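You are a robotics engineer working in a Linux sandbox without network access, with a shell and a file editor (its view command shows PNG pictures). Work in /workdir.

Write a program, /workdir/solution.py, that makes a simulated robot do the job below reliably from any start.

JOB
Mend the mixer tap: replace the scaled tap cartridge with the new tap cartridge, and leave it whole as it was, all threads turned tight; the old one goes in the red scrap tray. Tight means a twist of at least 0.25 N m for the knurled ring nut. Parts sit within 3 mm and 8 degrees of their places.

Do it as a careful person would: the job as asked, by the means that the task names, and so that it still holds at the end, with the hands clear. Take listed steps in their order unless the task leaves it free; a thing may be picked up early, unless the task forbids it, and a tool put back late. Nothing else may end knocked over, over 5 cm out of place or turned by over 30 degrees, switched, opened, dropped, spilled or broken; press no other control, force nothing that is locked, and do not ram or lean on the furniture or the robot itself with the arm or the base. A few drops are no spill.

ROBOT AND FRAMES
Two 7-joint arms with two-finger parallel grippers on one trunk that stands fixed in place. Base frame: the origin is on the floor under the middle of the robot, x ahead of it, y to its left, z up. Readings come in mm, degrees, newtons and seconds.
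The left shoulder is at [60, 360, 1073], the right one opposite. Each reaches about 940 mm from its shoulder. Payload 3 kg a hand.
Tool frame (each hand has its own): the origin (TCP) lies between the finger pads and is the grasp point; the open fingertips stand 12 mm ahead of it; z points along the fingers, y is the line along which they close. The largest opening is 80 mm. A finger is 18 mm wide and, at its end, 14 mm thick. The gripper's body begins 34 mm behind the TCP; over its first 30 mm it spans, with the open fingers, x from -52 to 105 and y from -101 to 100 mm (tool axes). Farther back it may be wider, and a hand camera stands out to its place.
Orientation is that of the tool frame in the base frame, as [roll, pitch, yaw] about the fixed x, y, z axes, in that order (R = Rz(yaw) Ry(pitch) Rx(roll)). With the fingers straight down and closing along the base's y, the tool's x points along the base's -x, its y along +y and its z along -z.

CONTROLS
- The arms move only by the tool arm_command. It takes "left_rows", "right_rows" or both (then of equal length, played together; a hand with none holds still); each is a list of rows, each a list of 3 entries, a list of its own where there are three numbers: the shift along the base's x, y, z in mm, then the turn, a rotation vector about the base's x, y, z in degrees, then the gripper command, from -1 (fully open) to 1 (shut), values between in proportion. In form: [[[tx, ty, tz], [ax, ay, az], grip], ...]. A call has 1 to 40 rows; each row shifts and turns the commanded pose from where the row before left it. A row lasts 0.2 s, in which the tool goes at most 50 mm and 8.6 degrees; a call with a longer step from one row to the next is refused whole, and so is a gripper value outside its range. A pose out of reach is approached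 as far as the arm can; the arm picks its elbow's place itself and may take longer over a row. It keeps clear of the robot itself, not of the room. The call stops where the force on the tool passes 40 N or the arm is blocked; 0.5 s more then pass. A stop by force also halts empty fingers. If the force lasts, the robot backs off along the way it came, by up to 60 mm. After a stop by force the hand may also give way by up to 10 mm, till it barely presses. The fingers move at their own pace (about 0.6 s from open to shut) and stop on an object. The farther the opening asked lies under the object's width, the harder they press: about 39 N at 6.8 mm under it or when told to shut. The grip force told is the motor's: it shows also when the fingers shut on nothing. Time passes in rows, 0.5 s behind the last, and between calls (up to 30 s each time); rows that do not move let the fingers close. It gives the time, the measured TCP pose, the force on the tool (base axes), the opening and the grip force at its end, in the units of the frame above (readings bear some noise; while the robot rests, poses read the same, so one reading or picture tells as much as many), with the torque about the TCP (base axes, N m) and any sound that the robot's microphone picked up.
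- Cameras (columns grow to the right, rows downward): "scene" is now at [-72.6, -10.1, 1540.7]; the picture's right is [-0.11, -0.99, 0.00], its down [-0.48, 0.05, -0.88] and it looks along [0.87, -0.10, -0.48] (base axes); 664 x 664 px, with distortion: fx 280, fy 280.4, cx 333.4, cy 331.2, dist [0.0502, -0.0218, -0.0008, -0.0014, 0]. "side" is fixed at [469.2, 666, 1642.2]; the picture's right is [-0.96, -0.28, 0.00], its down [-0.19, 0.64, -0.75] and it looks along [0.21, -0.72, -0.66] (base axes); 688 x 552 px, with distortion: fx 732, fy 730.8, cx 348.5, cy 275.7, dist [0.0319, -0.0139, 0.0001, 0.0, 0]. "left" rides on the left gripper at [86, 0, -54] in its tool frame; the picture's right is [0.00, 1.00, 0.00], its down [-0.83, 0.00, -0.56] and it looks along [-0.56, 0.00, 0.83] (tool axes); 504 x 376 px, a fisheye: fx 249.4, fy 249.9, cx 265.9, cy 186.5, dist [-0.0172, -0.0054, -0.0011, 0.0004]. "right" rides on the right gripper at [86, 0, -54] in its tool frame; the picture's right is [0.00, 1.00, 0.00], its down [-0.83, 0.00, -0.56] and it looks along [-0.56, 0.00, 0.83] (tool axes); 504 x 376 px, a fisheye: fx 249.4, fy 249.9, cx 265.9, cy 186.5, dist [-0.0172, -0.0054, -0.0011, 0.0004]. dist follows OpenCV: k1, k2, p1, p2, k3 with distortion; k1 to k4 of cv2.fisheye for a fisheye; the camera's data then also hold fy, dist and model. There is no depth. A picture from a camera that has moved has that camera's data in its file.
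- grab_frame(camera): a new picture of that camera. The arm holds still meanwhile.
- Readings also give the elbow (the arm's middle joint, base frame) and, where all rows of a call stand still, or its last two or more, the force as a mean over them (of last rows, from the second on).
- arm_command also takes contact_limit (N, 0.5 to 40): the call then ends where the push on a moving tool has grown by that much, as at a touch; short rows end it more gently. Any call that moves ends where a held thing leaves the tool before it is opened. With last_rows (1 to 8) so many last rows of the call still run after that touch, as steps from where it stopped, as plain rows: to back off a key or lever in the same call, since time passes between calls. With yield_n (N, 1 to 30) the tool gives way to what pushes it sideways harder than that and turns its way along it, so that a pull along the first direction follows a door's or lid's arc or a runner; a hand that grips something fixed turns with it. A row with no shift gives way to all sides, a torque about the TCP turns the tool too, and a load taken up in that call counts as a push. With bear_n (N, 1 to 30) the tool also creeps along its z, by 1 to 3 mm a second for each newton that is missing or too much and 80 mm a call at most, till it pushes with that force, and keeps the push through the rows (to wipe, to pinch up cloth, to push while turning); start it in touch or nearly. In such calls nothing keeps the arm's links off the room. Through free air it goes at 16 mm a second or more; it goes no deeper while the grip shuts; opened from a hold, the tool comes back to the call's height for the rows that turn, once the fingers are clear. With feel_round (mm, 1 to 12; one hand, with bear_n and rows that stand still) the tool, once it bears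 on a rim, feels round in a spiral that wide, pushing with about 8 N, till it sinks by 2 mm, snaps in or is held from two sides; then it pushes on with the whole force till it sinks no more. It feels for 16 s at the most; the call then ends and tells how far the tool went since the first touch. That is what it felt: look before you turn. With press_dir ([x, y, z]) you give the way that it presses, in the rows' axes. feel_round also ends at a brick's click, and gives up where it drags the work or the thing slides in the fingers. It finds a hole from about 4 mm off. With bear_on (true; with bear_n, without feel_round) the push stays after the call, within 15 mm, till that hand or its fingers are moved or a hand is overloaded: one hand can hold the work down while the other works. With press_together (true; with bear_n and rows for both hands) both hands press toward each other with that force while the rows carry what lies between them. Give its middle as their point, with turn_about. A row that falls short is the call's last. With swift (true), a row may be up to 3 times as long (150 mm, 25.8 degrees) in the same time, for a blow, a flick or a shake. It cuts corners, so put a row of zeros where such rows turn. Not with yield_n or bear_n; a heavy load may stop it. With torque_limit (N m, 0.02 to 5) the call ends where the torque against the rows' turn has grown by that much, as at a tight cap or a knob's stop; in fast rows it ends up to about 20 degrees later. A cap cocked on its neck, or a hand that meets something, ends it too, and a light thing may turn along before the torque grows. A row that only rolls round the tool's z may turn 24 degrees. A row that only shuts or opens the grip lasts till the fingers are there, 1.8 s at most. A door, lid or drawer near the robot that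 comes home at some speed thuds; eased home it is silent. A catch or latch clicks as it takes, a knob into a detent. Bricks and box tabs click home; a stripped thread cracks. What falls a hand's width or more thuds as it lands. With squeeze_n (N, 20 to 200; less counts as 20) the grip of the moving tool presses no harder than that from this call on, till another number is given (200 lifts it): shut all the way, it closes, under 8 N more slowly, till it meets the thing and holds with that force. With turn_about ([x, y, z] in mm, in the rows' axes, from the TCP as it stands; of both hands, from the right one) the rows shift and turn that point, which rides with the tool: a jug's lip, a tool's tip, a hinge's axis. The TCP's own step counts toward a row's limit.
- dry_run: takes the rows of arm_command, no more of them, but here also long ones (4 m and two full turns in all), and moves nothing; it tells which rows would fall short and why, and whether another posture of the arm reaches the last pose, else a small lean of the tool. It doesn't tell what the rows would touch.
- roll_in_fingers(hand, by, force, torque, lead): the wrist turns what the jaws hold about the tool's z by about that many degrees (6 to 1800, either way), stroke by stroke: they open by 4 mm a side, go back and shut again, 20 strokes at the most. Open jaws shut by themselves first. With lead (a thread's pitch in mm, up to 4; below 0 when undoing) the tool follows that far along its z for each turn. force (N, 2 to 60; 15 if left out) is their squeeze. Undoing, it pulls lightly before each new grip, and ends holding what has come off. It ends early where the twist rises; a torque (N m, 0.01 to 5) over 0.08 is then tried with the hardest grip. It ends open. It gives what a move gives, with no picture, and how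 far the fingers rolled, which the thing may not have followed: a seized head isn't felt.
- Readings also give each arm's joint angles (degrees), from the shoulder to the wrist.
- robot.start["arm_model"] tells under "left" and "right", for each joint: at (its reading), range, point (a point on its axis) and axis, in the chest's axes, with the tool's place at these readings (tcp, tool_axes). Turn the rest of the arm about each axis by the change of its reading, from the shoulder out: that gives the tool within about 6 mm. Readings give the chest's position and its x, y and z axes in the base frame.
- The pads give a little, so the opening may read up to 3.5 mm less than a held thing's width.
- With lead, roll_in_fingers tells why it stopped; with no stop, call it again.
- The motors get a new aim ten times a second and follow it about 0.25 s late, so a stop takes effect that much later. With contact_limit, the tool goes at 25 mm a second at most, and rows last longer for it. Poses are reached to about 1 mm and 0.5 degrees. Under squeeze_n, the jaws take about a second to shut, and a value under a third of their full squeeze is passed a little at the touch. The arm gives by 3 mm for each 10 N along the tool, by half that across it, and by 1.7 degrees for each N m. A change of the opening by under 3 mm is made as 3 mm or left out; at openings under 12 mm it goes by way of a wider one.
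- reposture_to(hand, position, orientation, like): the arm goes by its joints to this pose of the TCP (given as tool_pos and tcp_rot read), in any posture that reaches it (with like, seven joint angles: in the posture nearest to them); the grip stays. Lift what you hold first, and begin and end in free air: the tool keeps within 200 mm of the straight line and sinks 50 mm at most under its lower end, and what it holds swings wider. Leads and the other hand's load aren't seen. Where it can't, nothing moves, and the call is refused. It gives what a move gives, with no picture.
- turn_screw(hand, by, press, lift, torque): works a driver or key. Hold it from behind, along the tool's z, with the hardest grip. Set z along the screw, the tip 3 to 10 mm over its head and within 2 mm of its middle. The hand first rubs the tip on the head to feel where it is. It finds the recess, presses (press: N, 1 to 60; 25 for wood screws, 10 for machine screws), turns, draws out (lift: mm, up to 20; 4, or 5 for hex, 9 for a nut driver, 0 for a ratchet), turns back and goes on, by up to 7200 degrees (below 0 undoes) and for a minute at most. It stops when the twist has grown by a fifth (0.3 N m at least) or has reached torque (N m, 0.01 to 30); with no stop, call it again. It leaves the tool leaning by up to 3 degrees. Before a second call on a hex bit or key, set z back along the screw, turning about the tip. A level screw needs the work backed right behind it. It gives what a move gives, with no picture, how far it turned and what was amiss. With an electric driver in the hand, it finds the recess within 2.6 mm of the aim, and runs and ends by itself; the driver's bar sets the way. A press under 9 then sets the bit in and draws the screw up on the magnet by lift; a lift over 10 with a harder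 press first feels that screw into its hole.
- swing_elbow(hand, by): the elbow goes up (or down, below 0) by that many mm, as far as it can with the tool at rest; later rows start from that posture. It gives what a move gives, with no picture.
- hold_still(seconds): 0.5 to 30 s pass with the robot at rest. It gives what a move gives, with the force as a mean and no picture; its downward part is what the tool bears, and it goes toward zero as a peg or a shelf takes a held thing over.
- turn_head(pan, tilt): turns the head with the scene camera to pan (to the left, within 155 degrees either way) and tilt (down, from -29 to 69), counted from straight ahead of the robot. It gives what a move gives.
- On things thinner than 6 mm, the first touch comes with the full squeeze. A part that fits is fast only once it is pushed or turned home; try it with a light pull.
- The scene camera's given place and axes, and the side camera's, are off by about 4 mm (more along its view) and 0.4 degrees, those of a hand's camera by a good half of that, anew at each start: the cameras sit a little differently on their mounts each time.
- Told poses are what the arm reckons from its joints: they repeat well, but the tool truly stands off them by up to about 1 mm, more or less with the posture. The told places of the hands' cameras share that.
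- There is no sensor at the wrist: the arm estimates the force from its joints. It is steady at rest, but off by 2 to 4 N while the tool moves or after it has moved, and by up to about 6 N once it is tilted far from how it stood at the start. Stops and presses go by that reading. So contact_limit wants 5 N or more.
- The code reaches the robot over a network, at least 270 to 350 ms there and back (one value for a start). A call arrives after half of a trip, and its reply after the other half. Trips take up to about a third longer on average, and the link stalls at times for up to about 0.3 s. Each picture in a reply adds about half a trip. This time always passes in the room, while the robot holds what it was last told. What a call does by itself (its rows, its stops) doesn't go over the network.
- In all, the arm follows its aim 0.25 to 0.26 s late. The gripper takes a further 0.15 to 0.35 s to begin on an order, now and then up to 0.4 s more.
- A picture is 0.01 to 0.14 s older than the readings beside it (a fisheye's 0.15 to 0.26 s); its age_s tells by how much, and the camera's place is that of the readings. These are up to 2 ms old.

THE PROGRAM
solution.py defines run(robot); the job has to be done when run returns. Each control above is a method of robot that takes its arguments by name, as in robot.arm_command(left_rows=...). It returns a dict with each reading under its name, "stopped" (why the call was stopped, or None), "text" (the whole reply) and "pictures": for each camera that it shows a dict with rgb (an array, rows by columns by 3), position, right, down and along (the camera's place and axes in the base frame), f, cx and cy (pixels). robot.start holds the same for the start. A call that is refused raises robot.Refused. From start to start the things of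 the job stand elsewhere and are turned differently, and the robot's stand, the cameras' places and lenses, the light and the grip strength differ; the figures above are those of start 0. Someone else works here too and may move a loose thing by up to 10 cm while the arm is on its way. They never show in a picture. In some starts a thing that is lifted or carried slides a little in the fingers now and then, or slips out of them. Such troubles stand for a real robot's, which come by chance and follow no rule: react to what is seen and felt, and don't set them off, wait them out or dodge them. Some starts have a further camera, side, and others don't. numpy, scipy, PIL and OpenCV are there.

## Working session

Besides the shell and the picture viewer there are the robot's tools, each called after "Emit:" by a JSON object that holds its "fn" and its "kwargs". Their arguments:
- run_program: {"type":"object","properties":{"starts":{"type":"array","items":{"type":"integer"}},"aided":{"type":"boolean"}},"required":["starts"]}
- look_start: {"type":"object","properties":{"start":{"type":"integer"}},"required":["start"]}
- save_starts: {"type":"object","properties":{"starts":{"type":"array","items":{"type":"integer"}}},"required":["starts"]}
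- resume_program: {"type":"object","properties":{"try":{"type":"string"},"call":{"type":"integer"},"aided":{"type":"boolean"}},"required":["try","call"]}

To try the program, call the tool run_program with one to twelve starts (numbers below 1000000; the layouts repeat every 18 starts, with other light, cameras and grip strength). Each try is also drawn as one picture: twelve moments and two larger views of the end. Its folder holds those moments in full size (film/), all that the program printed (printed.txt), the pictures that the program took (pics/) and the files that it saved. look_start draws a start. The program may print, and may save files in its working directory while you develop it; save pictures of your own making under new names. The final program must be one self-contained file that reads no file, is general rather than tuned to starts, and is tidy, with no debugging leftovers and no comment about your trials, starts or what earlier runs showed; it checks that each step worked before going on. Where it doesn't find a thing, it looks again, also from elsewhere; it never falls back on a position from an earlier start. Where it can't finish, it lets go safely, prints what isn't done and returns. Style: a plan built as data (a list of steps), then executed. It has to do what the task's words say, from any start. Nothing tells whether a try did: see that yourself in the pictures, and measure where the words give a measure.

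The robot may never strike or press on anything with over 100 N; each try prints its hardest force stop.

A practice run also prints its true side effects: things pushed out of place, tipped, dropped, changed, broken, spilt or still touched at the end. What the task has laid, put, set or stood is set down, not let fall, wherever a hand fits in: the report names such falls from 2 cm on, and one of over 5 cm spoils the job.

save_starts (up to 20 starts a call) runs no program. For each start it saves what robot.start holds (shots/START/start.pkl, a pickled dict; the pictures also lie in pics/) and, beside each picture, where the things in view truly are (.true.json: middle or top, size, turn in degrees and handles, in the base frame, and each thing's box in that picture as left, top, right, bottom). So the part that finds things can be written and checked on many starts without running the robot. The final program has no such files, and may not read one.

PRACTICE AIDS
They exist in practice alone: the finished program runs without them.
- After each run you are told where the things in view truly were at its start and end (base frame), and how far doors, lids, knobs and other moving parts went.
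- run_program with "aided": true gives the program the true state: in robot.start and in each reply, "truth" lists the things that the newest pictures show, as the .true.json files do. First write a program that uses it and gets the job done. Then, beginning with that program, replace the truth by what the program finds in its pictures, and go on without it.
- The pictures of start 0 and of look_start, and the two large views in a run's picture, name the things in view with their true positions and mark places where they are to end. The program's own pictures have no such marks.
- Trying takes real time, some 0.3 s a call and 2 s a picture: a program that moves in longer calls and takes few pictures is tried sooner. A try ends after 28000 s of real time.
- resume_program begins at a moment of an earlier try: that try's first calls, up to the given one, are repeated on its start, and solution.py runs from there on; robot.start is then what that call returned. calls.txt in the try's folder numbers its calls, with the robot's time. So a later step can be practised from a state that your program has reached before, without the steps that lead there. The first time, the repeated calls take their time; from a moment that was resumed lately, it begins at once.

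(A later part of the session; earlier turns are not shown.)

```bash
cd /workdir/dev; ls; wc -l src/*.py; cat src/00_head.py src/10_geometry.py src/15_shapes.py
```

```text
build.sh
calib.pkl
calib0.py
calib2.pkl
cam.py
core.py
debug.py
e1.py
e10.py
e11.py
e12.py
e13.py
e14.py
e2.py
e3.py
e4.py
e5.py
e6.py
e7.py
e8.py
e9.py
kin.py
lib.py
m.png
mont.py
pr.sh
sb.sh
src
src_021
sub.py
t1.py
t10.py
t11.py
t12.py
t13.py
t14.py
t15.py
t16.py
t17.py
t18.py
t19.py
t2.py
t20.py
t21.py
t22.py
t23.py
t24.py
t25.py
t3.py
t4.py
t5.py
t6.py
t7.py
t8.py
t9.py
util.py
vplane.py
   23 src/00_head.py
  260 src/10_geometry.py
   68 src/15_shapes.py
  322 src/20_vision.py
   74 src/25_things.py
  198 src/30_arm.py
  264 src/40_scene.py
  246 src/50_planning.py
  221 src/60_handling.py
  294 src/70_job.py
 1970 total
"""Mend a mixer tap: swap its scaled cartridge for the new one.

The job is the list PLAN at the end of this file. Things are found by fitting their shapes to the
hand cameras' pictures; each step checks its result by touch or by sight before the next begins.
Lengths are in mm, angles in degrees, and a pose is a 4 x 4 matrix in the base frame.
"""
import contextlib
import functools
import itertools
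from dataclasses import dataclass

import cv2
import numpy as np
from scipy.spatial.transform import Rotation


class GiveUp(Exception):
    """The job cannot go on."""


class Setback(Exception):
    """An attempt went wrong; looking again and starting it afresh may help."""


# ---------------------------------------------------------------------------------------------
# Poses and solids
# ---------------------------------------------------------------------------------------------

EYE = np.eye(4)
UP = np.array([0.0, 0.0, 1.0])


def shift(x=0.0, y=0.0, z=0.0):
    """The pose, or array of poses, that shifts by x, y, z."""
    vector = np.stack(np.broadcast_arrays(x, y, z), -1)
    poses = np.tile(EYE, vector.shape[:-1] + (1, 1))
    poses[..., :3, 3] = vector
    return poses


def turn(x=0.0, y=0.0, z=0.0):
    """The pose, or array of poses, that turns by the rotation vector x, y, z."""
    vector = np.stack(np.broadcast_arrays(x, y, z), -1).astype(float)
    poses = np.tile(EYE, vector.shape[:-1] + (1, 1))
    matrices = Rotation.from_rotvec(vector.reshape(-1, 3), degrees=True).as_matrix()
    poses[..., :3, :3] = matrices.reshape(vector.shape[:-1] + (3, 3))
    return poses


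DOWN = turn(y=180)


def pose_from(position, axes):
    """The pose with the given position and x, y and z axes."""
    pose = shift(*position)
    pose[:3, :3] = Rotation.from_matrix(np.transpose(axes)).as_matrix()
    return pose


def invert(poses):
    return np.linalg.inv(poses)


def rotate(poses, vectors):
    return vectors @ np.swapaxes(poses[..., :3, :3], -1, -2)


def place(poses, points):
    return rotate(poses, np.atleast_2d(points)) + poses[..., None, :3, 3]


def origin(poses):
    return poses[..., :3, 3]


def moved_to(poses, points):
    """The same orientations at other places."""
    return shift(*np.moveaxis(points - origin(poses), -1, 0)) @ poses


def norm(vectors):
    return np.linalg.norm(vectors, axis=-1)


def unit(vectors):
    return vectors / (norm(vectors)[..., None] + 1e-12)


def wrap(angle):
    return (angle + 180) % 360 - 180


def heading(vectors):
    return np.degrees(np.arctan2(vectors[..., 1], vectors[..., 0]))


def angle_between(first, second):
    return np.degrees(np.arccos(np.clip((unit(first) * unit(second)).sum(-1), -1, 1)))


def swing(first, second):
    """The shortest rotation vector that takes one direction to the other."""
    return unit(np.cross(first, second) + [1e-6, 0, 0]) * angle_between(first, second)


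def turn_between(first, second):
    """The rotation vector, in base axes, that takes one orientation to the other."""
    change = second[..., :3, :3] @ np.swapaxes(first[..., :3, :3], -1, -2)
    vectors = Rotation.from_matrix(change.reshape(-1, 3, 3)).as_rotvec(degrees=True)
    return vectors.reshape(change.shape[:-1])


def grid(*axes):
    """All combinations of the values along the axes, as one flat array for each axis."""
    return [values.ravel() for values in np.meshgrid(*axes, indexing="ij")]


def midpoints(length, step):
    """The middles of equal pieces of about one step, as fractions of a length."""
    count = max(1, round(length / step))
    return (np.arange(count) + 0.5) / count


def line_samples(start, end, step):
    """Points along a line, each with the piece of line that it stands for."""
    along = midpoints(norm(end - start), step)[:, None]
    return start + along * (end - start), np.tile((end - start) / len(along), (len(along), 1))


class Lathe:
    """A solid of revolution about z.

    The profile runs anticlockwise through corners (radius, height, material of the next face).
    """
    CELL, BORDER = 0.25, 12.0

    def __init__(self, *profile, at=EYE):
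        self.at = at
        corners = np.array([corner[:2] for corner in profile], float)
        self.faces = [(start, end, corner[2]) for start, end, corner
                      in zip(corners, np.roll(corners, -1, 0), profile) if start[0] + end[0] > 0]
        self.rims = corners[corners[:, 0] > 0]
        self.low = np.array([0.0, corners[:, 1].min() - self.BORDER])
        self.high = corners.max(0) + self.BORDER
        cells = np.ceil((self.high - self.low) / self.CELL).astype(int) + 1
        inside = np.zeros(cells[::-1], np.uint8)
        cv2.fillPoly(inside, [np.round((corners - self.low) / self.CELL).astype(np.int32)], 1)
        self.table = self.CELL * (cv2.distanceTransform(1 - inside, cv2.DIST_L2, 5)
                                  - cv2.distanceTransform(inside, cv2.DIST_L2, 5))

    def distance(self, points):
        radius, height = np.hypot(points[..., 0], points[..., 1]), points[..., 2]
        near_radius = np.minimum(radius, self.high[0])
        near_height = np.clip(height, self.low[1], self.high[1])
        near = self.table[((near_height - self.low[1]) / self.CELL + 0.5).astype(int),
                          (near_radius / self.CELL + 0.5).astype(int)]
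        return near + np.hypot(radius - near_radius, height - near_height)

    @staticmethod
    def ring(radius, height, step):
        angles = 2 * np.pi * midpoints(2 * np.pi * radius, min(step, radius))
        outward = np.stack([np.cos(angles), np.sin(angles), 0 * angles], -1)
        return radius * outward + height * UP, outward, 2 * np.pi * radius / len(angles)

    def patches(self, step):
        """Points on the surface, their normals scaled by area, and their material."""
        for start, end, material in self.faces:
            along = midpoints(norm(end - start), step)
            wide, tall = (end - start) / len(along)
            for fraction in along:
                points, outward, arc = self.ring(*(start + fraction * (end - start)), step)
                yield points, arc * (tall * outward - wide * UP), material

    def edges(self, eye, step):
        """Points on the rims and on the outline as seen from an eye, with their directions."""
        for radius, height in self.rims:
            points, outward, arc = self.ring(radius, height, step)
            yield points, arc * np.cross(UP, outward)
        for start, end, _ in self.faces:
            wide, tall = end - start
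            if tall > 2:
                cosine = (start[0] + wide / tall * (eye[2] - start[1])) / (norm(eye[:2]) + 1e-9)
                for side in (-1, 1) if abs(cosine) < 1 else ():
                    angle = np.arctan2(eye[1], eye[0]) + side * np.arccos(cosine)
                    plane = np.array([[np.cos(angle), np.sin(angle), 0], UP])
                    yield line_samples(start @ plane, end @ plane, step)


class Box:
    """A cuboid given by its spans along x, y and z."""

    def __init__(self, x, y, z, material, at=EYE):
        spans = np.array([x, y, z], float)
        self.half = np.ptp(spans, axis=1) / 2
        self.at = at @ shift(*spans.mean(1))
        self.material = material

    def distance(self, points):
        x, y, z = (np.abs(points[..., axis]) - self.half[axis] for axis in range(3))
        outside = np.sqrt(np.maximum(x, 0) ** 2 + np.maximum(y, 0) ** 2 + np.maximum(z, 0) ** 2)
        return outside + np.minimum(np.maximum(np.maximum(x, y), z), 0)

    def patches(self, step):
        for axis, sign in itertools.product(range(3), (-1, 1)):
            spans = [(2 * midpoints(2 * half, step) - 1) * half for half in self.half]
            spans[axis] = [sign * self.half[axis]]
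            points = np.stack(grid(*spans), -1)
            area = 4 * self.half.prod() / self.half[axis] / len(points)
            yield points, np.tile(sign * area * EYE[axis, :3], (len(points), 1)), self.material

    def edges(self, eye, step):
        for axis, first, second in itertools.product(range(3), (-1, 1), (-1, 1)):
            start, end = (np.roll([sign, first, second], axis) * self.half for sign in (-1, 1))
            yield line_samples(start, end, step)


def rod(start, end, radius, material):
    """A cylinder between two points of the x-z plane."""
    (x, z), length = start, np.hypot(*np.subtract(end, start))
    lean = np.degrees(np.arctan2(*np.subtract(end, start)))
    return Lathe((0, 0, material), (radius, 0, material), (radius, length, material),
                 (0, length, material), at=shift(x, 0, z) @ turn(y=lean))


class Shape:
    """A union of solids, with its surface sampled about one step apart."""

    def __init__(self, *solids, step=2.5):
        self.solids, self.step = solids, step
        self.into = [invert(solid.at) for solid in solids]
        patches = [(place(solid.at, points), rotate(solid.at, areas), [material] * len(points))
                   for solid in solids for points, areas, material in solid.patches(step)]
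        points, areas, materials = (np.concatenate(column) for column in zip(*patches))
        bare = self.distance(points + 0.6 * unit(areas)) > 0
        self.points, self.areas, self.materials = points[bare], areas[bare], materials[bare]
        sizes = norm(self.areas)
        shares = {name: sizes[self.materials == name].sum() / sizes.sum() for name in set(self.materials)}
        self.rarity = np.array([min(shares[name] ** -0.5, 6) for name in self.materials])
        self.skin = np.concatenate([self.points, self.edges(1e4 * UP)[0]])
        self.middle = (self.skin.min(0) + self.skin.max(0)) / 2
        self.radius = norm(self.skin - self.middle).max()

    def distance(self, points):
        return np.min([solid.distance(rotate(into, points) + origin(into))
                       for solid, into in zip(self.solids, self.into)], axis=0)

    def edges(self, eye):
        found = [(place(solid.at, points), rotate(solid.at, pieces))
                 for solid, into in zip(self.solids, self.into)
                 for points, pieces in solid.edges(rotate(into, eye) + origin(into), self.step)]
        return tuple(np.concatenate(column) for column in zip(*found))


@dataclass(eq=False)
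class Body:
    """A shape at a pose."""
    shape: Shape
    pose: np.ndarray

    @property
    def middle(self):
        return place(self.pose, self.shape.middle)[0]

    def distance(self, points):
        return self.shape.distance(place(invert(self.pose), points))

    def hides(self, points, eye):
        """Which of the points this body hides from an eye."""
        rays = unit(eye - points)
        nearest = ((self.middle - points) * rays).sum(-1)
        travel = np.maximum(nearest - self.shape.radius, 0) + 1.2
        limit = np.minimum(nearest + self.shape.radius, norm(eye - points))
        hidden = np.zeros(len(points), bool)
        live = np.flatnonzero(norm(points + nearest[:, None] * rays - self.middle) < self.shape.radius)
        into = invert(self.pose)
        points, rays = place(into, points), rotate(into, rays)
        while len(live := live[travel[live] < limit[live]]):
            gaps = self.shape.distance(points[live] + travel[live, None] * rays[live])
            hidden[live] = gaps < -0.3
            travel[live] += np.maximum(gaps, 1.2)
            live = live[gaps >= -0.3]
        return hidden


# ---------------------------------------------------------------------------------------------
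# What the things look like. A part's frame lies in the middle of its underside; on the tap its
# x points along the spout. The tap's frame lies on its axis, at the level of the worktop.
# ---------------------------------------------------------------------------------------------

SLAB_TOP = 34.0
TAP_TOP = 166.0         # the top of a seated cartridge's stem
NUT_TRAVEL = 4.5        # how far the nut goes along its thread
SLAB = Shape(Box((-90, 170), (-75, 75), (0, SLAB_TOP - 1), "granite"), step=7)
TAP = Shape(
    Lathe((0, 33, "chrome"), (28.5, 33, "chrome"), (28.5, 36, "chrome"), (25, 37, "chrome"),
          (25, 109, "chrome"), (20, 109, "brass"), (20, 125, "brass"), (18, 125, "chrome"),
          (18, 96, "chrome"), (0, 96, "chrome")),
    rod((20, 72), (150, 104), 9.5, "chrome"),
    rod((150, 104), (156, 74), 9.5, "chrome"), step=4)
WHOLE_TAP = Shape(*SLAB.solids, *TAP.solids, rod((0, 109), (0, 174), 23, "chrome"),
                  rod((0, 166), (99, 184), 7, "chrome"), step=7)
TRAY = Shape(
    Box((-55, 55), (-70, 70), (0, 4), "red"),
    *(Box((side * 52, side * 55), (-70, 70), (0, 25), "red") for side in (-1, 1)),
    *(Box((-55, 55), (side * 67, side * 70), (0, 25), "red") for side in (-1, 1)), step=6)
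LEAFLET = Shape(Box((0, 2), (-210, 210), (0, 305), "paper", at=turn(y=30)), step=14)

LEVER = Shape(
    Lathe((0, 0, "chrome"), (21.5, 0, "chrome"), (21.5, 24, "chrome"), (18.5, 27, "chrome"),
          (0, 27, "chrome")),
    Box((-4.5, 4.5), (-4.5, 4.5), (-0.2, 1), "chrome"),
    Box((0, 84.3), (-8.3, 8.3), (-3, 3), "chrome", at=shift(16, 0, 22) @ turn(y=-10)),
    *(Lathe((0, 26, colour), (2.7, 26, colour), (2.7, 27.8, colour), (0, 27.8, colour), at=shift(y=y))
      for colour, y in (("red", 4.5), ("blue", -4.5))))
DOME = Shape(Lathe((24.2, 0, "chrome"), (25.7, 0, "chrome"), (24.7, 31.2, "chrome"),
                   (13, 34.3, "chrome"), (13, 32.8, "chrome"), (23.2, 29.8, "chrome")))
NUT = Shape(Lathe((20.3, 0, "brass"), (23.4, 0, "brass"), (23.4, 20.4, "brass"),
                  (12.2, 21, "brass"), (12.2, 17.5, "brass"), (20.3, 17.5, "brass")))
NEW_CARTRIDGE = Shape(
    Lathe((0, 0, "white"), (17.5, 0, "white"), (17.5, 9, "blue"), (17.5, 34, "blue"),
          (11.9, 34, "white"), (11.9, 47, "white"), (0, 47, "white")),
    Box((-4.5, 4.5), (-4.5, 4.5), (47, 70), "white"),
    Box((-2, 2), (17, 19.5), (15, 32), "red"))
OLD_CARTRIDGE = Shape(Lathe(*((*corner, "beige") for corner in (
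    (0, 0), (17.5, 0), (17.5, 34), (11.9, 34), (11.9, 47), (5.3, 47), (5.3, 70), (0, 70)))))

FINGERTIP = 12.0


@functools.cache
def hand_shape(opening):
    """The gripper, in the tool frame."""
    fingers = [Box((-wide, wide), (side * (opening / 2 + inner), side * (opening / 2 + outer)), z, "hand")
               for side in (-1, 1)
               for wide, inner, outer, z in ((9, 0, 14, (-9, FINGERTIP)), (10, 4, 21, (-19, -9)),
                                             (10.5, 9, 28, (-34, -19)))]
    return Shape(*fingers,
                 Box((-22, 22), (-101, 101), (-44, -34), "hand"),
                 Box((-32, 32), (-101, 101), (-100, -44), "hand"),
                 Box((-52, -32), (-45, 45), (-110, -43.5), "hand"), step=8)


CAMERA_AND_WRIST = Shape(
    Box((-20, 20), (-24, 24), (-32, 0), "hand", at=shift(86, 0, -54) @ turn(y=-34)),
    rod((90, -75), (35, -125), 10, "hand"),
    rod((0, -100), (0, -260), 55, "hand"), step=16)


def hand_points(opening):
    """Points all over the hand, in the tool frame."""
    return np.concatenate([hand_shape(round(opening)).skin, CAMERA_AND_WRIST.skin])
```

```bash
cd /workdir/dev; cat src/40_scene.py src/50_planning.py
```

```text
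# ---------------------------------------------------------------------------------------------
# What is known of the worktop
# ---------------------------------------------------------------------------------------------

class Chart:
    """Values over the floor plan in front of the robot."""
    CELL, CORNER, SIZE = 2.0, np.array([-100.0, -1100.0]), (700, 1100)

    def __init__(self, values):
        self.values = np.float32(values)

    @classmethod
    def cells(cls, points):
        return tuple(np.clip((points[..., axis] - cls.CORNER[axis]) / cls.CELL + 0.5, 0, size - 1).astype(int)
                     for axis, size in enumerate(cls.SIZE))

    @classmethod
    def places(cls, height, every=1):
        x, y = np.indices(cls.SIZE, np.float32)[:, ::every, ::every] * cls.CELL + cls.CORNER[:, None, None]
        return np.stack([x, y, 0 * x + height], -1)

    @classmethod
    def depth_in(cls, mask):
        """How far inside a region each place lies."""
        return Chart(cls.CELL * cv2.distanceTransform(np.uint8(mask), cv2.DIST_L2, 5))

    def at(self, points):
        return self.values[self.cells(points)]


class Relief(Chart):
    """The height of bodies on the worktop, widened by a margin, and no lower than a floor."""

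    def __init__(self, bodies, level, margin=0.0, floor=0.0):
        self.level = level
        heights = np.full(self.SIZE, level + floor, np.float32)
        for body in bodies:
            points = place(body.pose, body.shape.skin)
            np.maximum.at(heights, self.cells(points), points[:, 2])
        heights = cv2.morphologyEx(heights, cv2.MORPH_CLOSE, np.ones((9, 9), np.uint8))
        super().__init__(cv2.dilate(heights, disc(2 * round(margin / self.CELL) + 1)))

    def lack(self, poses, points):
        """How far each pose has to rise for its points to be clear; negative where it may sink."""
        lacks = []
        for batch in np.array_split(np.float32(poses.reshape(-1, 4, 4)), poses.size // 3200 + 1):
            placed = place(batch, np.float32(points))
            lacks.append((self.at(placed) - placed[..., 2]).max(-1))
        return np.concatenate(lacks).reshape(poses.shape[:-2])


def peaks(values, size, count):
    """The indices of the highest local maxima."""
    found = np.argwhere((values == cv2.dilate(values, np.ones((size, size), np.uint8))) & (values > 0.1))
    return [tuple(index) for index in found[np.argsort(-values[tuple(found.T)])[:count]]]


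def find_tap(views):
    """The best fit of the tap on its slab, whose height is not known yet."""
    evidences, guesses = [Evidence(view, beyond=0.3) for view in views], []
    offsets = shift(*grid(*[np.arange(-60, 61, 15)] * 2))
    for evidence in evidences:
        view, granite = evidence.view, evidence.layers[MATERIALS.index("granite")]
        for pixel in peaks(blur(np.maximum(granite, 0), 14), 61, 2):
            ray = view.ground(view.eye[2] - 1)[pixel] - view.eye
            for depth, yaw in itertools.product(np.geomspace(220, 720, 13), range(0, 180, 15)):
                poses = shift(*view.eye + depth * ray) @ offsets @ turn(z=yaw) @ shift(-40, 0, -SLAB_TOP)
                template = Template(Body(SLAB, poses[len(poses) // 2]), evidence, 5, occluders=[])
                scores = template.score(poses, 6) * template.pixels_per_mm ** 2
                guesses.append((scores.max(), poses[scores.argmax()]))
    if not guesses:
        return None
    pose = max(guesses, key=lambda guess: guess[0])[1]
    pose = refine(Body(SLAB, pose), evidences, [15, 15, 25, 0, 0, 8, 0], (8, 3)).body.pose
    fits = [refine(Body(WHOLE_TAP, pose @ either), evidences, [6, 6, 12, 0, 0, 3, 0], (4, 1.5))
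            for either in (EYE, shift(80) @ turn(z=180))]
    return max(fits, key=lambda fit: fit.score)


class Scene:
    """The worktop, the tap on it and the things of the job."""
    CABINETS = (60.0, 510.0)        # wall cabinets may hang this far behind the tap and over the worktop
    WALL = 400.0                    # and the wall may be this far behind it

    def __init__(self):
        self.things = things_of_the_job()
        self.tap = EYE
        self.wood = np.zeros(Chart.SIZE, np.float32)
        self.inland = Chart(self.wood)
        self.speckle = None
        self.setbacks, self.random = 0, np.random.default_rng(0)

    @property
    def level(self):
        return self.tap[2, 3]

    @property
    def inward(self):
        """The direction from the worktop's front to its back; the tap's slab stands square to it."""
        across = self.tap[:3, 1]
        return across * np.sign(across @ origin(self.tap))

    def seat(self, part):
        return self.tap @ shift(z=part.seat)

    def on_axis(self, body, within):
        return norm(body.middle[:2] - origin(self.tap)[:2]) < within + norm(body.shape.middle[:2])

    def move_tap(self, pose):
        self.tap = pose
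        for part in self.things.values():
            if part.state == ON_TAP:
                part.pose = self.seat(part)

    def bodies(self, without=None, states=(GLIMPSED, LOOSE, ON_TAP)):
        things = [thing for thing in self.things.values() if thing.state in states and thing is not without]
        return [Body(SLAB, self.tap), Body(TAP, self.tap), *things]

    def relief(self, margin, without=None, floor=0.0):
        return Relief(self.bodies(without), self.level, margin, floor)

    def headroom(self, points):
        """How far points are from the wall and its cabinets."""
        behind, above = (points - origin(self.tap)) @ self.inward, points[..., 2] - self.level
        return np.minimum(np.maximum(self.CABINETS[0] - behind, self.CABINETS[1] - above), self.WALL - behind)

    def whims(self, count):
        """Costs that make for a different choice after a setback."""
        return self.random.uniform(0, 6 * min(self.setbacks, 4), count)

    def supports(self, thing):
        """The relief of what a thing may lie on."""
        tray = self.things["tray"]
        trays = [tray] if tray.state != LOST else []
        return Relief([Body(SLAB, self.tap), *trays] if isinstance(thing, Part) else [], self.level)

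    def chart(self, view):
        """Adds the wood that a view shows to the worktop's outline."""
        places = Chart.places(self.level)
        seen = sample(np.float32(view.like["wood"] * view.lit), *view.project(places))
        self.wood = np.maximum(self.wood, seen * (angle_between(view.eye - places, UP) < 66))
        mask = cv2.morphologyEx(np.uint8(blur(self.wood, 3) > 0.35), cv2.MORPH_OPEN, disc(31))
        mask[norm(places - origin(self.tap @ shift(40))) < 110] = 1
        labels = cv2.connectedComponents(np.uint8(Chart.depth_in(1 - mask).values < 60))[1]
        hull = cv2.convexHull(cv2.findNonZero(mask * (labels == labels[Chart.cells(origin(self.tap))])))
        self.inland = Chart.depth_in(cv2.fillConvexPoly(np.zeros_like(mask), hull, 1))

    def learn_speckle(self, views):
        """Remembers the pattern on the slab, so that things lying on it stand out later."""
        rows, columns = np.indices((150, 260))
        points = place(self.tap, np.stack([columns - 90, rows - 75, 0 * rows + SLAB_TOP], -1))
        total, weight = np.zeros((2, *rows.shape), np.float32)
        for view in views:
            seen = sample(np.float32(view.lit), *view.project(points)) > 0.99
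            for body in [view.hand, *self.bodies()[1:]]:
                seen[seen] = ~body.hides(points[seen], view.eye)
            seen = cv2.erode(np.uint8(seen), np.ones((5, 5), np.uint8))
            total += seen * whiten(sample(view.light, *view.project(points)), 1.5)
            weight += seen
        self.speckle = np.dstack([total / np.maximum(weight, 1), np.float32(weight > 0)])

    def speckle_match(self, view):
        """For each pixel, how far it looks as the bare slab should; 1 where that is not known."""
        points = place(invert(self.tap), view.ground(self.level + SLAB_TOP))
        expected, known = np.moveaxis(sample(self.speckle, points[..., 0] + 90, points[..., 1] + 75), -1, 0)
        sigma = max(0.8, 1.5 * view.lens[0] / norm(view.eye - origin(self.tap @ shift(40, 0, SLAB_TOP))))
        expected, seen = whiten(expected, 0.6 * sigma), whiten(view.light, sigma)
        both, first, second = (blur(image, 2.5 * sigma) for image in (expected * seen, expected ** 2, seen ** 2))
        return np.maximum(ramp(both / np.sqrt(first * second + 0.05), 0.2, 0.55), 1 - known)

    def beyond_edge(self, view):
        """The pixels that look past the worktop."""
        inland = self.inland.at(view.ground(self.level))
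        strange = np.uint8((view.like["wood"] < 0.3) & (inland < 60))
        labels = cv2.connectedComponents(strange)[1]
        outside = np.isin(labels, labels[(inland < 4) & (strange > 0)]) | (inland < 4)
        return cv2.dilate(np.uint8(outside), np.ones((5, 5), np.uint8))

    def evidence(self, view, thing, wary=False):
        """What a view says about a thing, given all the others.

        A search is wary of colours on the leaflet and beyond the worktop; a closer look is not.
        """
        known = self.bodies(thing, states=(GLIMPSED, LOOSE, ON_TAP, HELD))
        calibrated = self.speckle is not None and not np.allclose(view.pose, view.told)
        granite, clutter = self.speckle_match(view) if calibrated else 1, 1 if wary else view.like["grey"]
        return Evidence(view, known, clutter * self.beyond_edge(view), granite, clutter)

    def lookouts(self, near):
        """Points to look at in a search: twice the likeliest, then all of the worktop, the nearest first."""
        places = Chart.places(self.level, every=90).reshape(-1, 3)
        places = places[self.inland.at(places) > 10]
        first = np.array([near[0], near[1], self.level])
        return [first, first, *places[np.argsort(norm(places - first))]]

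    def hot_spots(self, thing, evidences, count):
        """The places where the views show most of a thing's colour."""
        places = Chart.places(0, every=3)
        places[..., 2] = self.supports(thing).at(places) + min(thing.shape.middle[2], 25)
        layer, heat = MATERIALS.index(thing.colour), 0
        for evidence in evidences:
            steep = ramp(angle_between(evidence.view.eye - places, UP), 62, 48)
            heat += steep * sample(np.maximum(evidence.layers[layer], 0), *evidence.view.project(places))
        heat = blur(np.float32(heat * (self.inland.at(places) > 12)), thing.shape.radius / 18)
        return [places[index] for index in peaks(heat, 13, count)]

    def match(self, thing, point, evidences, leaning=False):
        """The best fit of a thing that lies near a point: on the level, or else leaning on something."""
        shape, supports = thing.shape, self.supports(thing)
        step = (0.8 * shape.radius + 15) / 6
        offsets = shift(*grid(*[np.arange(-6, 7) * step] * 2)) @ shift(*point)
        orientations = any_orientations(thing) if leaning else thing.orientations()
        batches = (offsets @ orientation @ shift(*-shape.middle) for orientation in orientations)
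        batches = (shift(z=supports.lack(poses, shape.skin[::7])) @ poses for poses in batches)
        return best_fit(thing, batches, evidences, step, leaning)

    def match_on_tap(self, part, evidences):
        """The best fit of a part that has come to lie on top of the tap."""
        offsets = shift(*grid([-12, -6, 0, 6, 12], [-12, -6, 0, 6, 12], np.arange(-12, 45, 6))) @ self.seat(part)
        spins = turn(z=np.arange(0, 360, 20) if part.keyed else [0])
        batches = (offsets @ shift(z=part.shape.middle[2]) @ orientation @ shift(z=-part.shape.middle[2])
                   for orientation in [*spins, *any_orientations(part)])
        return best_fit(part, batches, evidences, 6, leaning=True)

    def sightings(self, thing, views, count, also=()):
        """Fits of a thing at the likeliest places in some views, the best first, and the evidence."""
        evidences = [self.evidence(view, thing, wary=not also) for view in views]
        points = [*also, *(point for point in self.hot_spots(thing, evidences, count)
                           if all(norm((point - other)[:2]) > 15 for other in also))]
        fits = [self.match(thing, point, evidences) for point in points]
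        return sorted(fits, key=lambda fit: -fit.score * abs(fit.quality)), evidences


def any_orientations(part):
    return turn(*Rotation.random(90 if part.rolls else 450, 0).as_rotvec(degrees=True).T)


def best_fit(thing, batches, evidences, step, leaning):
    """The best fit of a thing, starting from batches of poses that differ only by their place."""
    guesses = []
    for poses in batches:
        body = Body(thing.shape, poses[len(poses) // 2])
        scores = sum(Template(body, evidence, 5).score(poses, 0.6 * step) for evidence in evidences)
        guesses.append((scores.max(), poses[scores.argmax()]))
    guesses.sort(key=lambda guess: -guess[0])
    fits = []
    for _, pose in guesses[:8]:
        spread = [step, step, step, 18, 18, 18, 0] if leaning else freedom(thing, pose, step, 12)
        fits.append(refine(Body(thing.shape, pose), evidences, spread, (0.5 * step, 0.2 * step, 0.08 * step)))
    best = max(fits, key=lambda fit: fit.score)
    return max(quarter_turns(best.body, evidences), key=lambda fit: fit.score) if thing.key else best


def quarter_turns(body, evidences):
    return [rate(Body(body.shape, body.pose @ turn(z=spin)), evidences) for spin in (0, 90, 180, 270)]


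def freedom(thing, pose, distance, angle):
    """The spread for refining a thing that stays on the surface that it lies on."""
    axial = abs(pose[2, 2]) > 0.99
    rolling = isinstance(thing, Part) and thing.rolls and thing.keyed and not axial
    return [distance, distance, 0, 0, 0, angle * (thing.keyed or not axial), 90 * rolling]


# ---------------------------------------------------------------------------------------------
# Choosing poses and routes
# ---------------------------------------------------------------------------------------------

APPROACH = 45.0         # the straight stretch to and from a grip
ROUGH = 72.0            # the width of a grip that takes a part anyhow
YAWS = np.arange(-180, 180, 15)
LEANS = np.arange(-180, 180, 5)
EXTREMES = np.vstack([rotate(turn(z=YAWS[::2]), np.array([46, 0, -290])), [110, 0, -60],
                      np.stack(grid([-32, 32], [-101, 101], [-44]), -1)])      # of the wrist and the hand


def posture(arm, scene, poses, relief):
    """The joint angles for each pose, and by how many mm the arm falls short or runs out of room."""
    joints, misses, knuckles = arm.chain.solve(poses)
    forearm = np.linspace(knuckles[:, 3], knuckles[:, 5], 6)
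    below = relief.at(forearm[..., None, :] + rotate(turn(z=YAWS[::3]), np.array([60, 0, 0]))).max(-1)
    return joints, np.max([misses - 3, (below + 65 - forearm[..., 2]).max(0), 0 * misses,
                           65 - scene.headroom(forearm).min(0),
                           8 - scene.headroom(place(poses, EXTREMES)).min(-1)], axis=0)


def effort(arm, scene, poses, relief, points):
    """What each pose costs an arm; infinite if it is out of reach or the points would hit something."""
    costs = np.full(len(poses), np.inf)
    free = np.flatnonzero(relief.lack(poses, points) < -1)
    if len(free):
        joints, want = posture(arm, scene, poses[free], relief)
        costs[free] = np.where(want > 0, np.inf, arm.chain.strain(joints))
    return costs


def tilt_cost(tilts):
    return np.abs(tilts) / 10 + (tilts / 13) ** 2


def attitudes(arm, goal):
    """The tool's yaw and tilt now and at a goal, with the yaws counted the way that the wrist can go."""
    poses = np.array([arm.pose, goal])
    tilts = np.array([swing(-UP, pose[:3, 2]) for pose in poses])
    yaws = heading((turn(*-tilts.T) @ poses @ DOWN)[:, :3, 0])
    bearing = wrap(np.diff(heading(origin(poses) - arm.chain.shoulder))[0])
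    wanted = bearing - arm.chain.roll_sign * (arm.chain.solve(poses)[0][1, 6] - arm.joints[6])
    yaws[1] = yaws[0] + wanted + wrap(yaws[1] - yaws[0] - wanted)
    return np.column_stack([yaws, tilts])


def glide(arm, corners, ends, relief, clearance):
    """Poses through corners (x, y, yaw, tilt), as low as the relief and the heights at the ends allow."""
    legs = np.diff(corners, axis=0, prepend=corners[:1])
    rows = np.cumsum(np.maximum(norm(legs[:, :2]) / arm.pace, norm(legs[:, 2:]) / 8) + 1e-6)
    count = int(rows[-1]) + 2
    x, y, yaw, *tilt = (np.interp(np.linspace(0, rows[-1], count), rows, values) for values in corners.T)
    poses = shift(x, y) @ turn(*tilt) @ turn(z=yaw) @ DOWN
    heights = np.maximum(relief.lack(poses, arm.skin) + clearance, ends.min())
    heights[[0, -1]] = np.maximum(heights[[0, -1]], ends)
    apart = np.abs(np.subtract.outer(np.arange(count), np.arange(count)))
    return shift(z=(heights - 1.2 * arm.pace * apart).max(1)) @ poses


def route(arm, goal, scene):
    """Poses that lead to a goal: straight up, across, and straight down. A load is carried low.

    Where the arm would lack reach or headroom, the way bends toward the shoulder or the worktop's
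    front, or passes closer to things.
    """
    ends, angles = origin(np.array([arm.pose, goal])), attitudes(arm, goal)
    outward = (ends - arm.chain.shoulder) * [1, 1, 0]
    depths = (unit(outward), norm(outward)), (scene.inward, ends @ scene.inward)
    pulls = [0 * ends] + [way * np.maximum(depth - depth.max() + bend, 0)[:, None]
                          for bend in (50, 100, 160, 230, 300) for way, depth in depths]
    for margin, clearance in ((24, 24), (10, 14), (2, 8)):
        relief = scene.relief(margin, floor=12 if arm.load else 55)
        allowed = posture(arm, scene, arm.pose[None], relief)[1][0]
        for pull in pulls:
            corners = np.hstack([np.array([ends[0], *(ends - pull), ends[1]])[:, :2], angles[[0, 0, 1, 1]]])
            poses = glide(arm, corners, ends[:, 2], relief, clearance)
            if posture(arm, scene, poses, relief)[1].max() <= allowed + 1:
                return [poses[0], *poses, poses[-1], goal]
    raise Setback(f"there is no way for the {arm.side} arm")


def viewpoint(arm, scene, point, size, ranges, earlier=None):
    """The cost of the best pose for looking at something of a size, unlike an earlier eye, and the pose."""
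    ranges, tilts, yaws = grid(ranges, [-30, 0, 30], YAWS)
    poses = shift(*point) @ turn(z=yaws) @ DOWN @ turn(y=tilts) @ shift(z=-ranges)
    rays = place(poses, arm.camera)[:, 0] - point
    way = point + np.linspace(0.15, 1, 16)[:, None, None] * rays
    gaps = np.min([body.distance(way).min(0) for body in scene.bodies() if norm(body.middle - point) > 25], 0)
    costs = (effort(arm, scene, poses, scene.relief(margin=15, floor=60), arm.skin + 15 * UP)
             + 4 * ranges / size + np.abs(tilts) / 4 + 30 * ramp(gaps, 18, -5)
             + norm(turn_between(arm.pose, poses)) / 60 + scene.whims(len(poses)))
    if earlier is not None:
        costs += 30 * ramp(angle_between(rays, earlier - point), 48, 0)
    return costs.min(), poses[costs.argmin()]


@dataclass
class Grip:
    """A way for an arm to hold a part: the hand's pose in the part's frame."""
    arm: Arm
    grasp: np.ndarray
    width: float
    opening: float
    cost: float


def usual_grasps(part):
    """The grasps with which a part goes onto the tap, their widths and how awkward they are."""
    offsets = YAWS[np.abs(YAWS) <= part.leeway]
    return (part.usual_grasp(offsets), np.full(len(offsets), part.holds[0][1]),
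            np.abs(offsets) / (5 if part.keyed else 30))


def all_grasps(part):
    """Grasps across and along a part's axis as it lies, their widths and how awkward they are."""
    up = part.pose[2, :3]
    spins = part.spin + YAWS if abs(up[2]) > 0.9 else heading(up) + YAWS
    height, width = np.transpose(part.holds)
    hold, spin, lean = grid(range(len(height)), spins, LEANS)
    across = shift(z=height[hold]) @ turn(z=spin) @ DOWN @ turn(y=lean)
    spin, lean = grid(spins, [-90, 90])
    along = shift(z=part.length / 2) @ turn(z=spin) @ turn(x=lean) @ shift(z=-part.wall)
    grasps = np.concatenate([across, along])
    widths = np.concatenate([width[hold], np.full(len(along), part.length)])
    hands = part.pose @ grasps
    tilt, slant = angle_between(hands[:, :3, 2], -UP), np.abs(90 - angle_between(hands[:, :3, 1], UP))
    costs = tilt_cost(tilt) + 0.5 * slant + np.concatenate([0.4 * (height[0] - height[hold]).clip(0, 10), np.full(len(along), 25)])
    keep = np.flatnonzero((tilt < 76) & (slant < 35))
    return fitting(part, grasps[keep], widths[keep], costs[keep])


def rough_grasps(part):
    """Ways to catch a part between wide open jaws, skew or shallow, so that it turns as they shut."""
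    spine = place(part.pose, [part.shape.middle, *([0, 0, height] for height, _ in part.holds)])
    point, rise, short, yaw, tilt = grid(range(len(spine)), [0, 6], [0, 6, 12], YAWS, range(-60, 31, 10))
    hands = shift(*spine[point].T) @ shift(z=rise) @ turn(z=yaw) @ DOWN @ turn(y=tilt) @ shift(z=-short)
    costs = tilt_cost(tilt) + 2 * (rise + short) + norm(spine[point] - part.pose[:3, 2] * 15 - origin(part.pose))
    return fitting(part, invert(part.pose) @ hands, np.full(len(hands), ROUGH), costs)


def fitting(part, grasps, widths, costs):
    """Those of the grasps in which no bit of the part is in the way of the palm or the fingers."""
    x, y, z = np.moveaxis(place(np.float32(invert(grasps)), np.float32(part.shape.skin[::2])), -1, 0)
    at_fingers = (np.abs(x) < 11) & (np.abs(y) > widths[:, None] / 2 + 1) & (z < FINGERTIP + 1)
    keep = ~(at_fingers | (z < -31)).any(1)
    return grasps[keep], widths[keep], costs[keep]


def grips(arm, scene, part, grasps, widths, costs):
    """Those of the grasps that an arm can take, the best first. The last stretch may go under the spout."""
    slab, tap, *others = scene.bodies(without=part)
    relief, beside_tap = scene.relief(margin=2, without=part), Relief([slab, *others], scene.level, margin=2)
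    costs, found = costs + scene.whims(len(costs)), []
    for width in set(widths):
        left = np.flatnonzero(widths == width)
        for opening in sorted({min(80, width + gap) for gap in (26, 16, 8)}, reverse=True):
            hands, skin = part.pose @ grasps[left], hand_points(opening)
            totals = costs[left] + 25 * ramp(opening - width, 25, 5) ** 2
            totals += effort(arm, scene, hands, beside_tap, skin)
            free = np.flatnonzero(np.isfinite(totals))
            totals[free] += effort(arm, scene, hands[free] @ shift(z=-APPROACH), relief, skin)
            free = np.flatnonzero(np.isfinite(totals))
            for index in free[relief.lack(hands[free], skin) > -1]:
                gap = tap.distance(place(hands[index] @ shift(z=[0, -20]), skin).reshape(-1, 3)).min()
                totals[index] += 20 - gap if gap > 2.5 else np.inf
            free = np.isfinite(totals)
            found += [Grip(arm, grasps[index], width, opening, total)
                      for index, total in zip(left[free], totals[free])]
            left = left[~free]
    return sorted(found, key=lambda grip: grip.cost)


def free_spots(scene, part, arm):
    """Places on bare wood where an arm can easily get at a part, and what each costs."""
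    places = Chart.places(scene.level, every=9).reshape(-1, 3)
    room = Chart.depth_in(scene.relief(0, without=part).values < scene.level + 1).at(places)
    inland = scene.inland.at(places)
    keep = (room > part.shape.radius + 25) & (inland > 70) & (Chart(blur(scene.wood, 8)).at(places) > 0.4)
    places, room, inland = places[keep], room[keep], inland[keep]
    offsets = places - origin(scene.tap)
    costs = (0.08 * norm(offsets) + 0.1 * np.maximum(offsets @ scene.inward - 40, 0) + 25 * ramp(inland, 170, 70)
             + 15 * ramp(room - part.shape.radius, 60, 25) + scene.whims(len(places)))
    if part.stance(part.pose[None])[0] != UPRIGHT:
        costs += 40 * ramp(room, 150, 70)
    for thing in scene.bodies(part, states=(GLIMPSED,))[2:]:
        costs += 10 * ramp(thing.distance(places), 150, 80)
    joints, misses, _ = arm.chain.solve(shift(*places.T) @ shift(z=100) @ DOWN)
    joints[:, 6] = 0
    costs += np.where(misses < 3, arm.chain.strain(joints), np.inf)
    best = np.argsort(costs)[:np.isfinite(costs).sum()]
    best = best[np.unique(np.round(places[best] / 54), axis=0, return_index=True)[1]]
    return places[best], costs[best]


@dataclass
class Move:
    """A grip, and the hand's pose for setting the part down from it."""
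    grip: Grip
    pose: np.ndarray
    stance: int
    cost: float


def plan_move(scene, part, options, spots, spot_costs, stance_costs):
    """The best way to set a part down on one of the spots, with one of the grips; None if there is none."""
    if not options or not len(spots):
        return None
    tilts = LEANS[(LEANS >= -45) & (LEANS <= 75)]
    hands = DOWN @ turn(y=-tilts)
    choices = []
    for grip in options[:600]:
        parts = hands @ invert(grip.grasp)
        stances = part.stance(parts)
        heights = -place(parts, part.shape.skin[::3])[..., 2].min(-1)
        drops = np.maximum(2 - place(hands, hand_points(grip.opening)[::3])[..., 2].min(-1) - heights, 0)
        askew = np.abs(angle_between(parts[:, :3, 2], UP) - np.array([0, 90, 180, 0])[stances])
        costs = grip.cost + np.array(stance_costs)[stances] + tilt_cost(tilts) + 0.6 * askew + 3 * drops
        choices += [(costs[index], grip, shift(z=heights[index] + drops[index]) @ hands[index], stances[index])
                    for index in np.flatnonzero((drops < 8) & np.isfinite(costs))]
    choices.sort(key=lambda choice: choice[0])
    relief, roomy = (scene.relief(margin, without=part) for margin in (8, 26))
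    best, tried = None, set()
    spot, yaws = grid(range(len(spots)), YAWS)
    for cost, grip, hand, stance in choices:
        if best and cost + spot_costs.min() >= best.cost or len(tried) >= 24:
            break
        kind = (grip.arm, *np.round(hand[2, [0, 3]] * [50, 0.1]))
        if kind in tried:
            continue
        tried.add(kind)
        middle = place(hand @ invert(grip.grasp), part.shape.middle)[0] * [1, 1, 0]
        poses = shift(*spots[spot].T) @ turn(z=yaws) @ shift(*-middle) @ hand
        skin = hand_points(grip.opening)[::3]
        load = place(invert(grip.grasp), part.shape.skin[::9])
        costs = effort(grip.arm, scene, shift(z=1.5) @ poses, relief, np.vstack([skin, load]))
        costs += cost + spot_costs[spot] + 0.2 * np.clip(roomy.lack(poses, skin), 0, 100)
        costs += norm(turn_between(part.pose @ grip.grasp, poses)) / 30
        if stance == LYING or part.keyed:       # with this side toward the robot, the next grip comes easily
            sides = (poses @ invert(grip.grasp))[:, :2, 2 if stance == LYING else 1]
            costs += np.maximum(angle_between(sides, -spots[spot, :2]) - 35, 0) / 6
        if costs.min() < (best.cost if best else np.inf):
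            best = Move(grip, poses[costs.argmin()], stance, costs.min())
    return best
```

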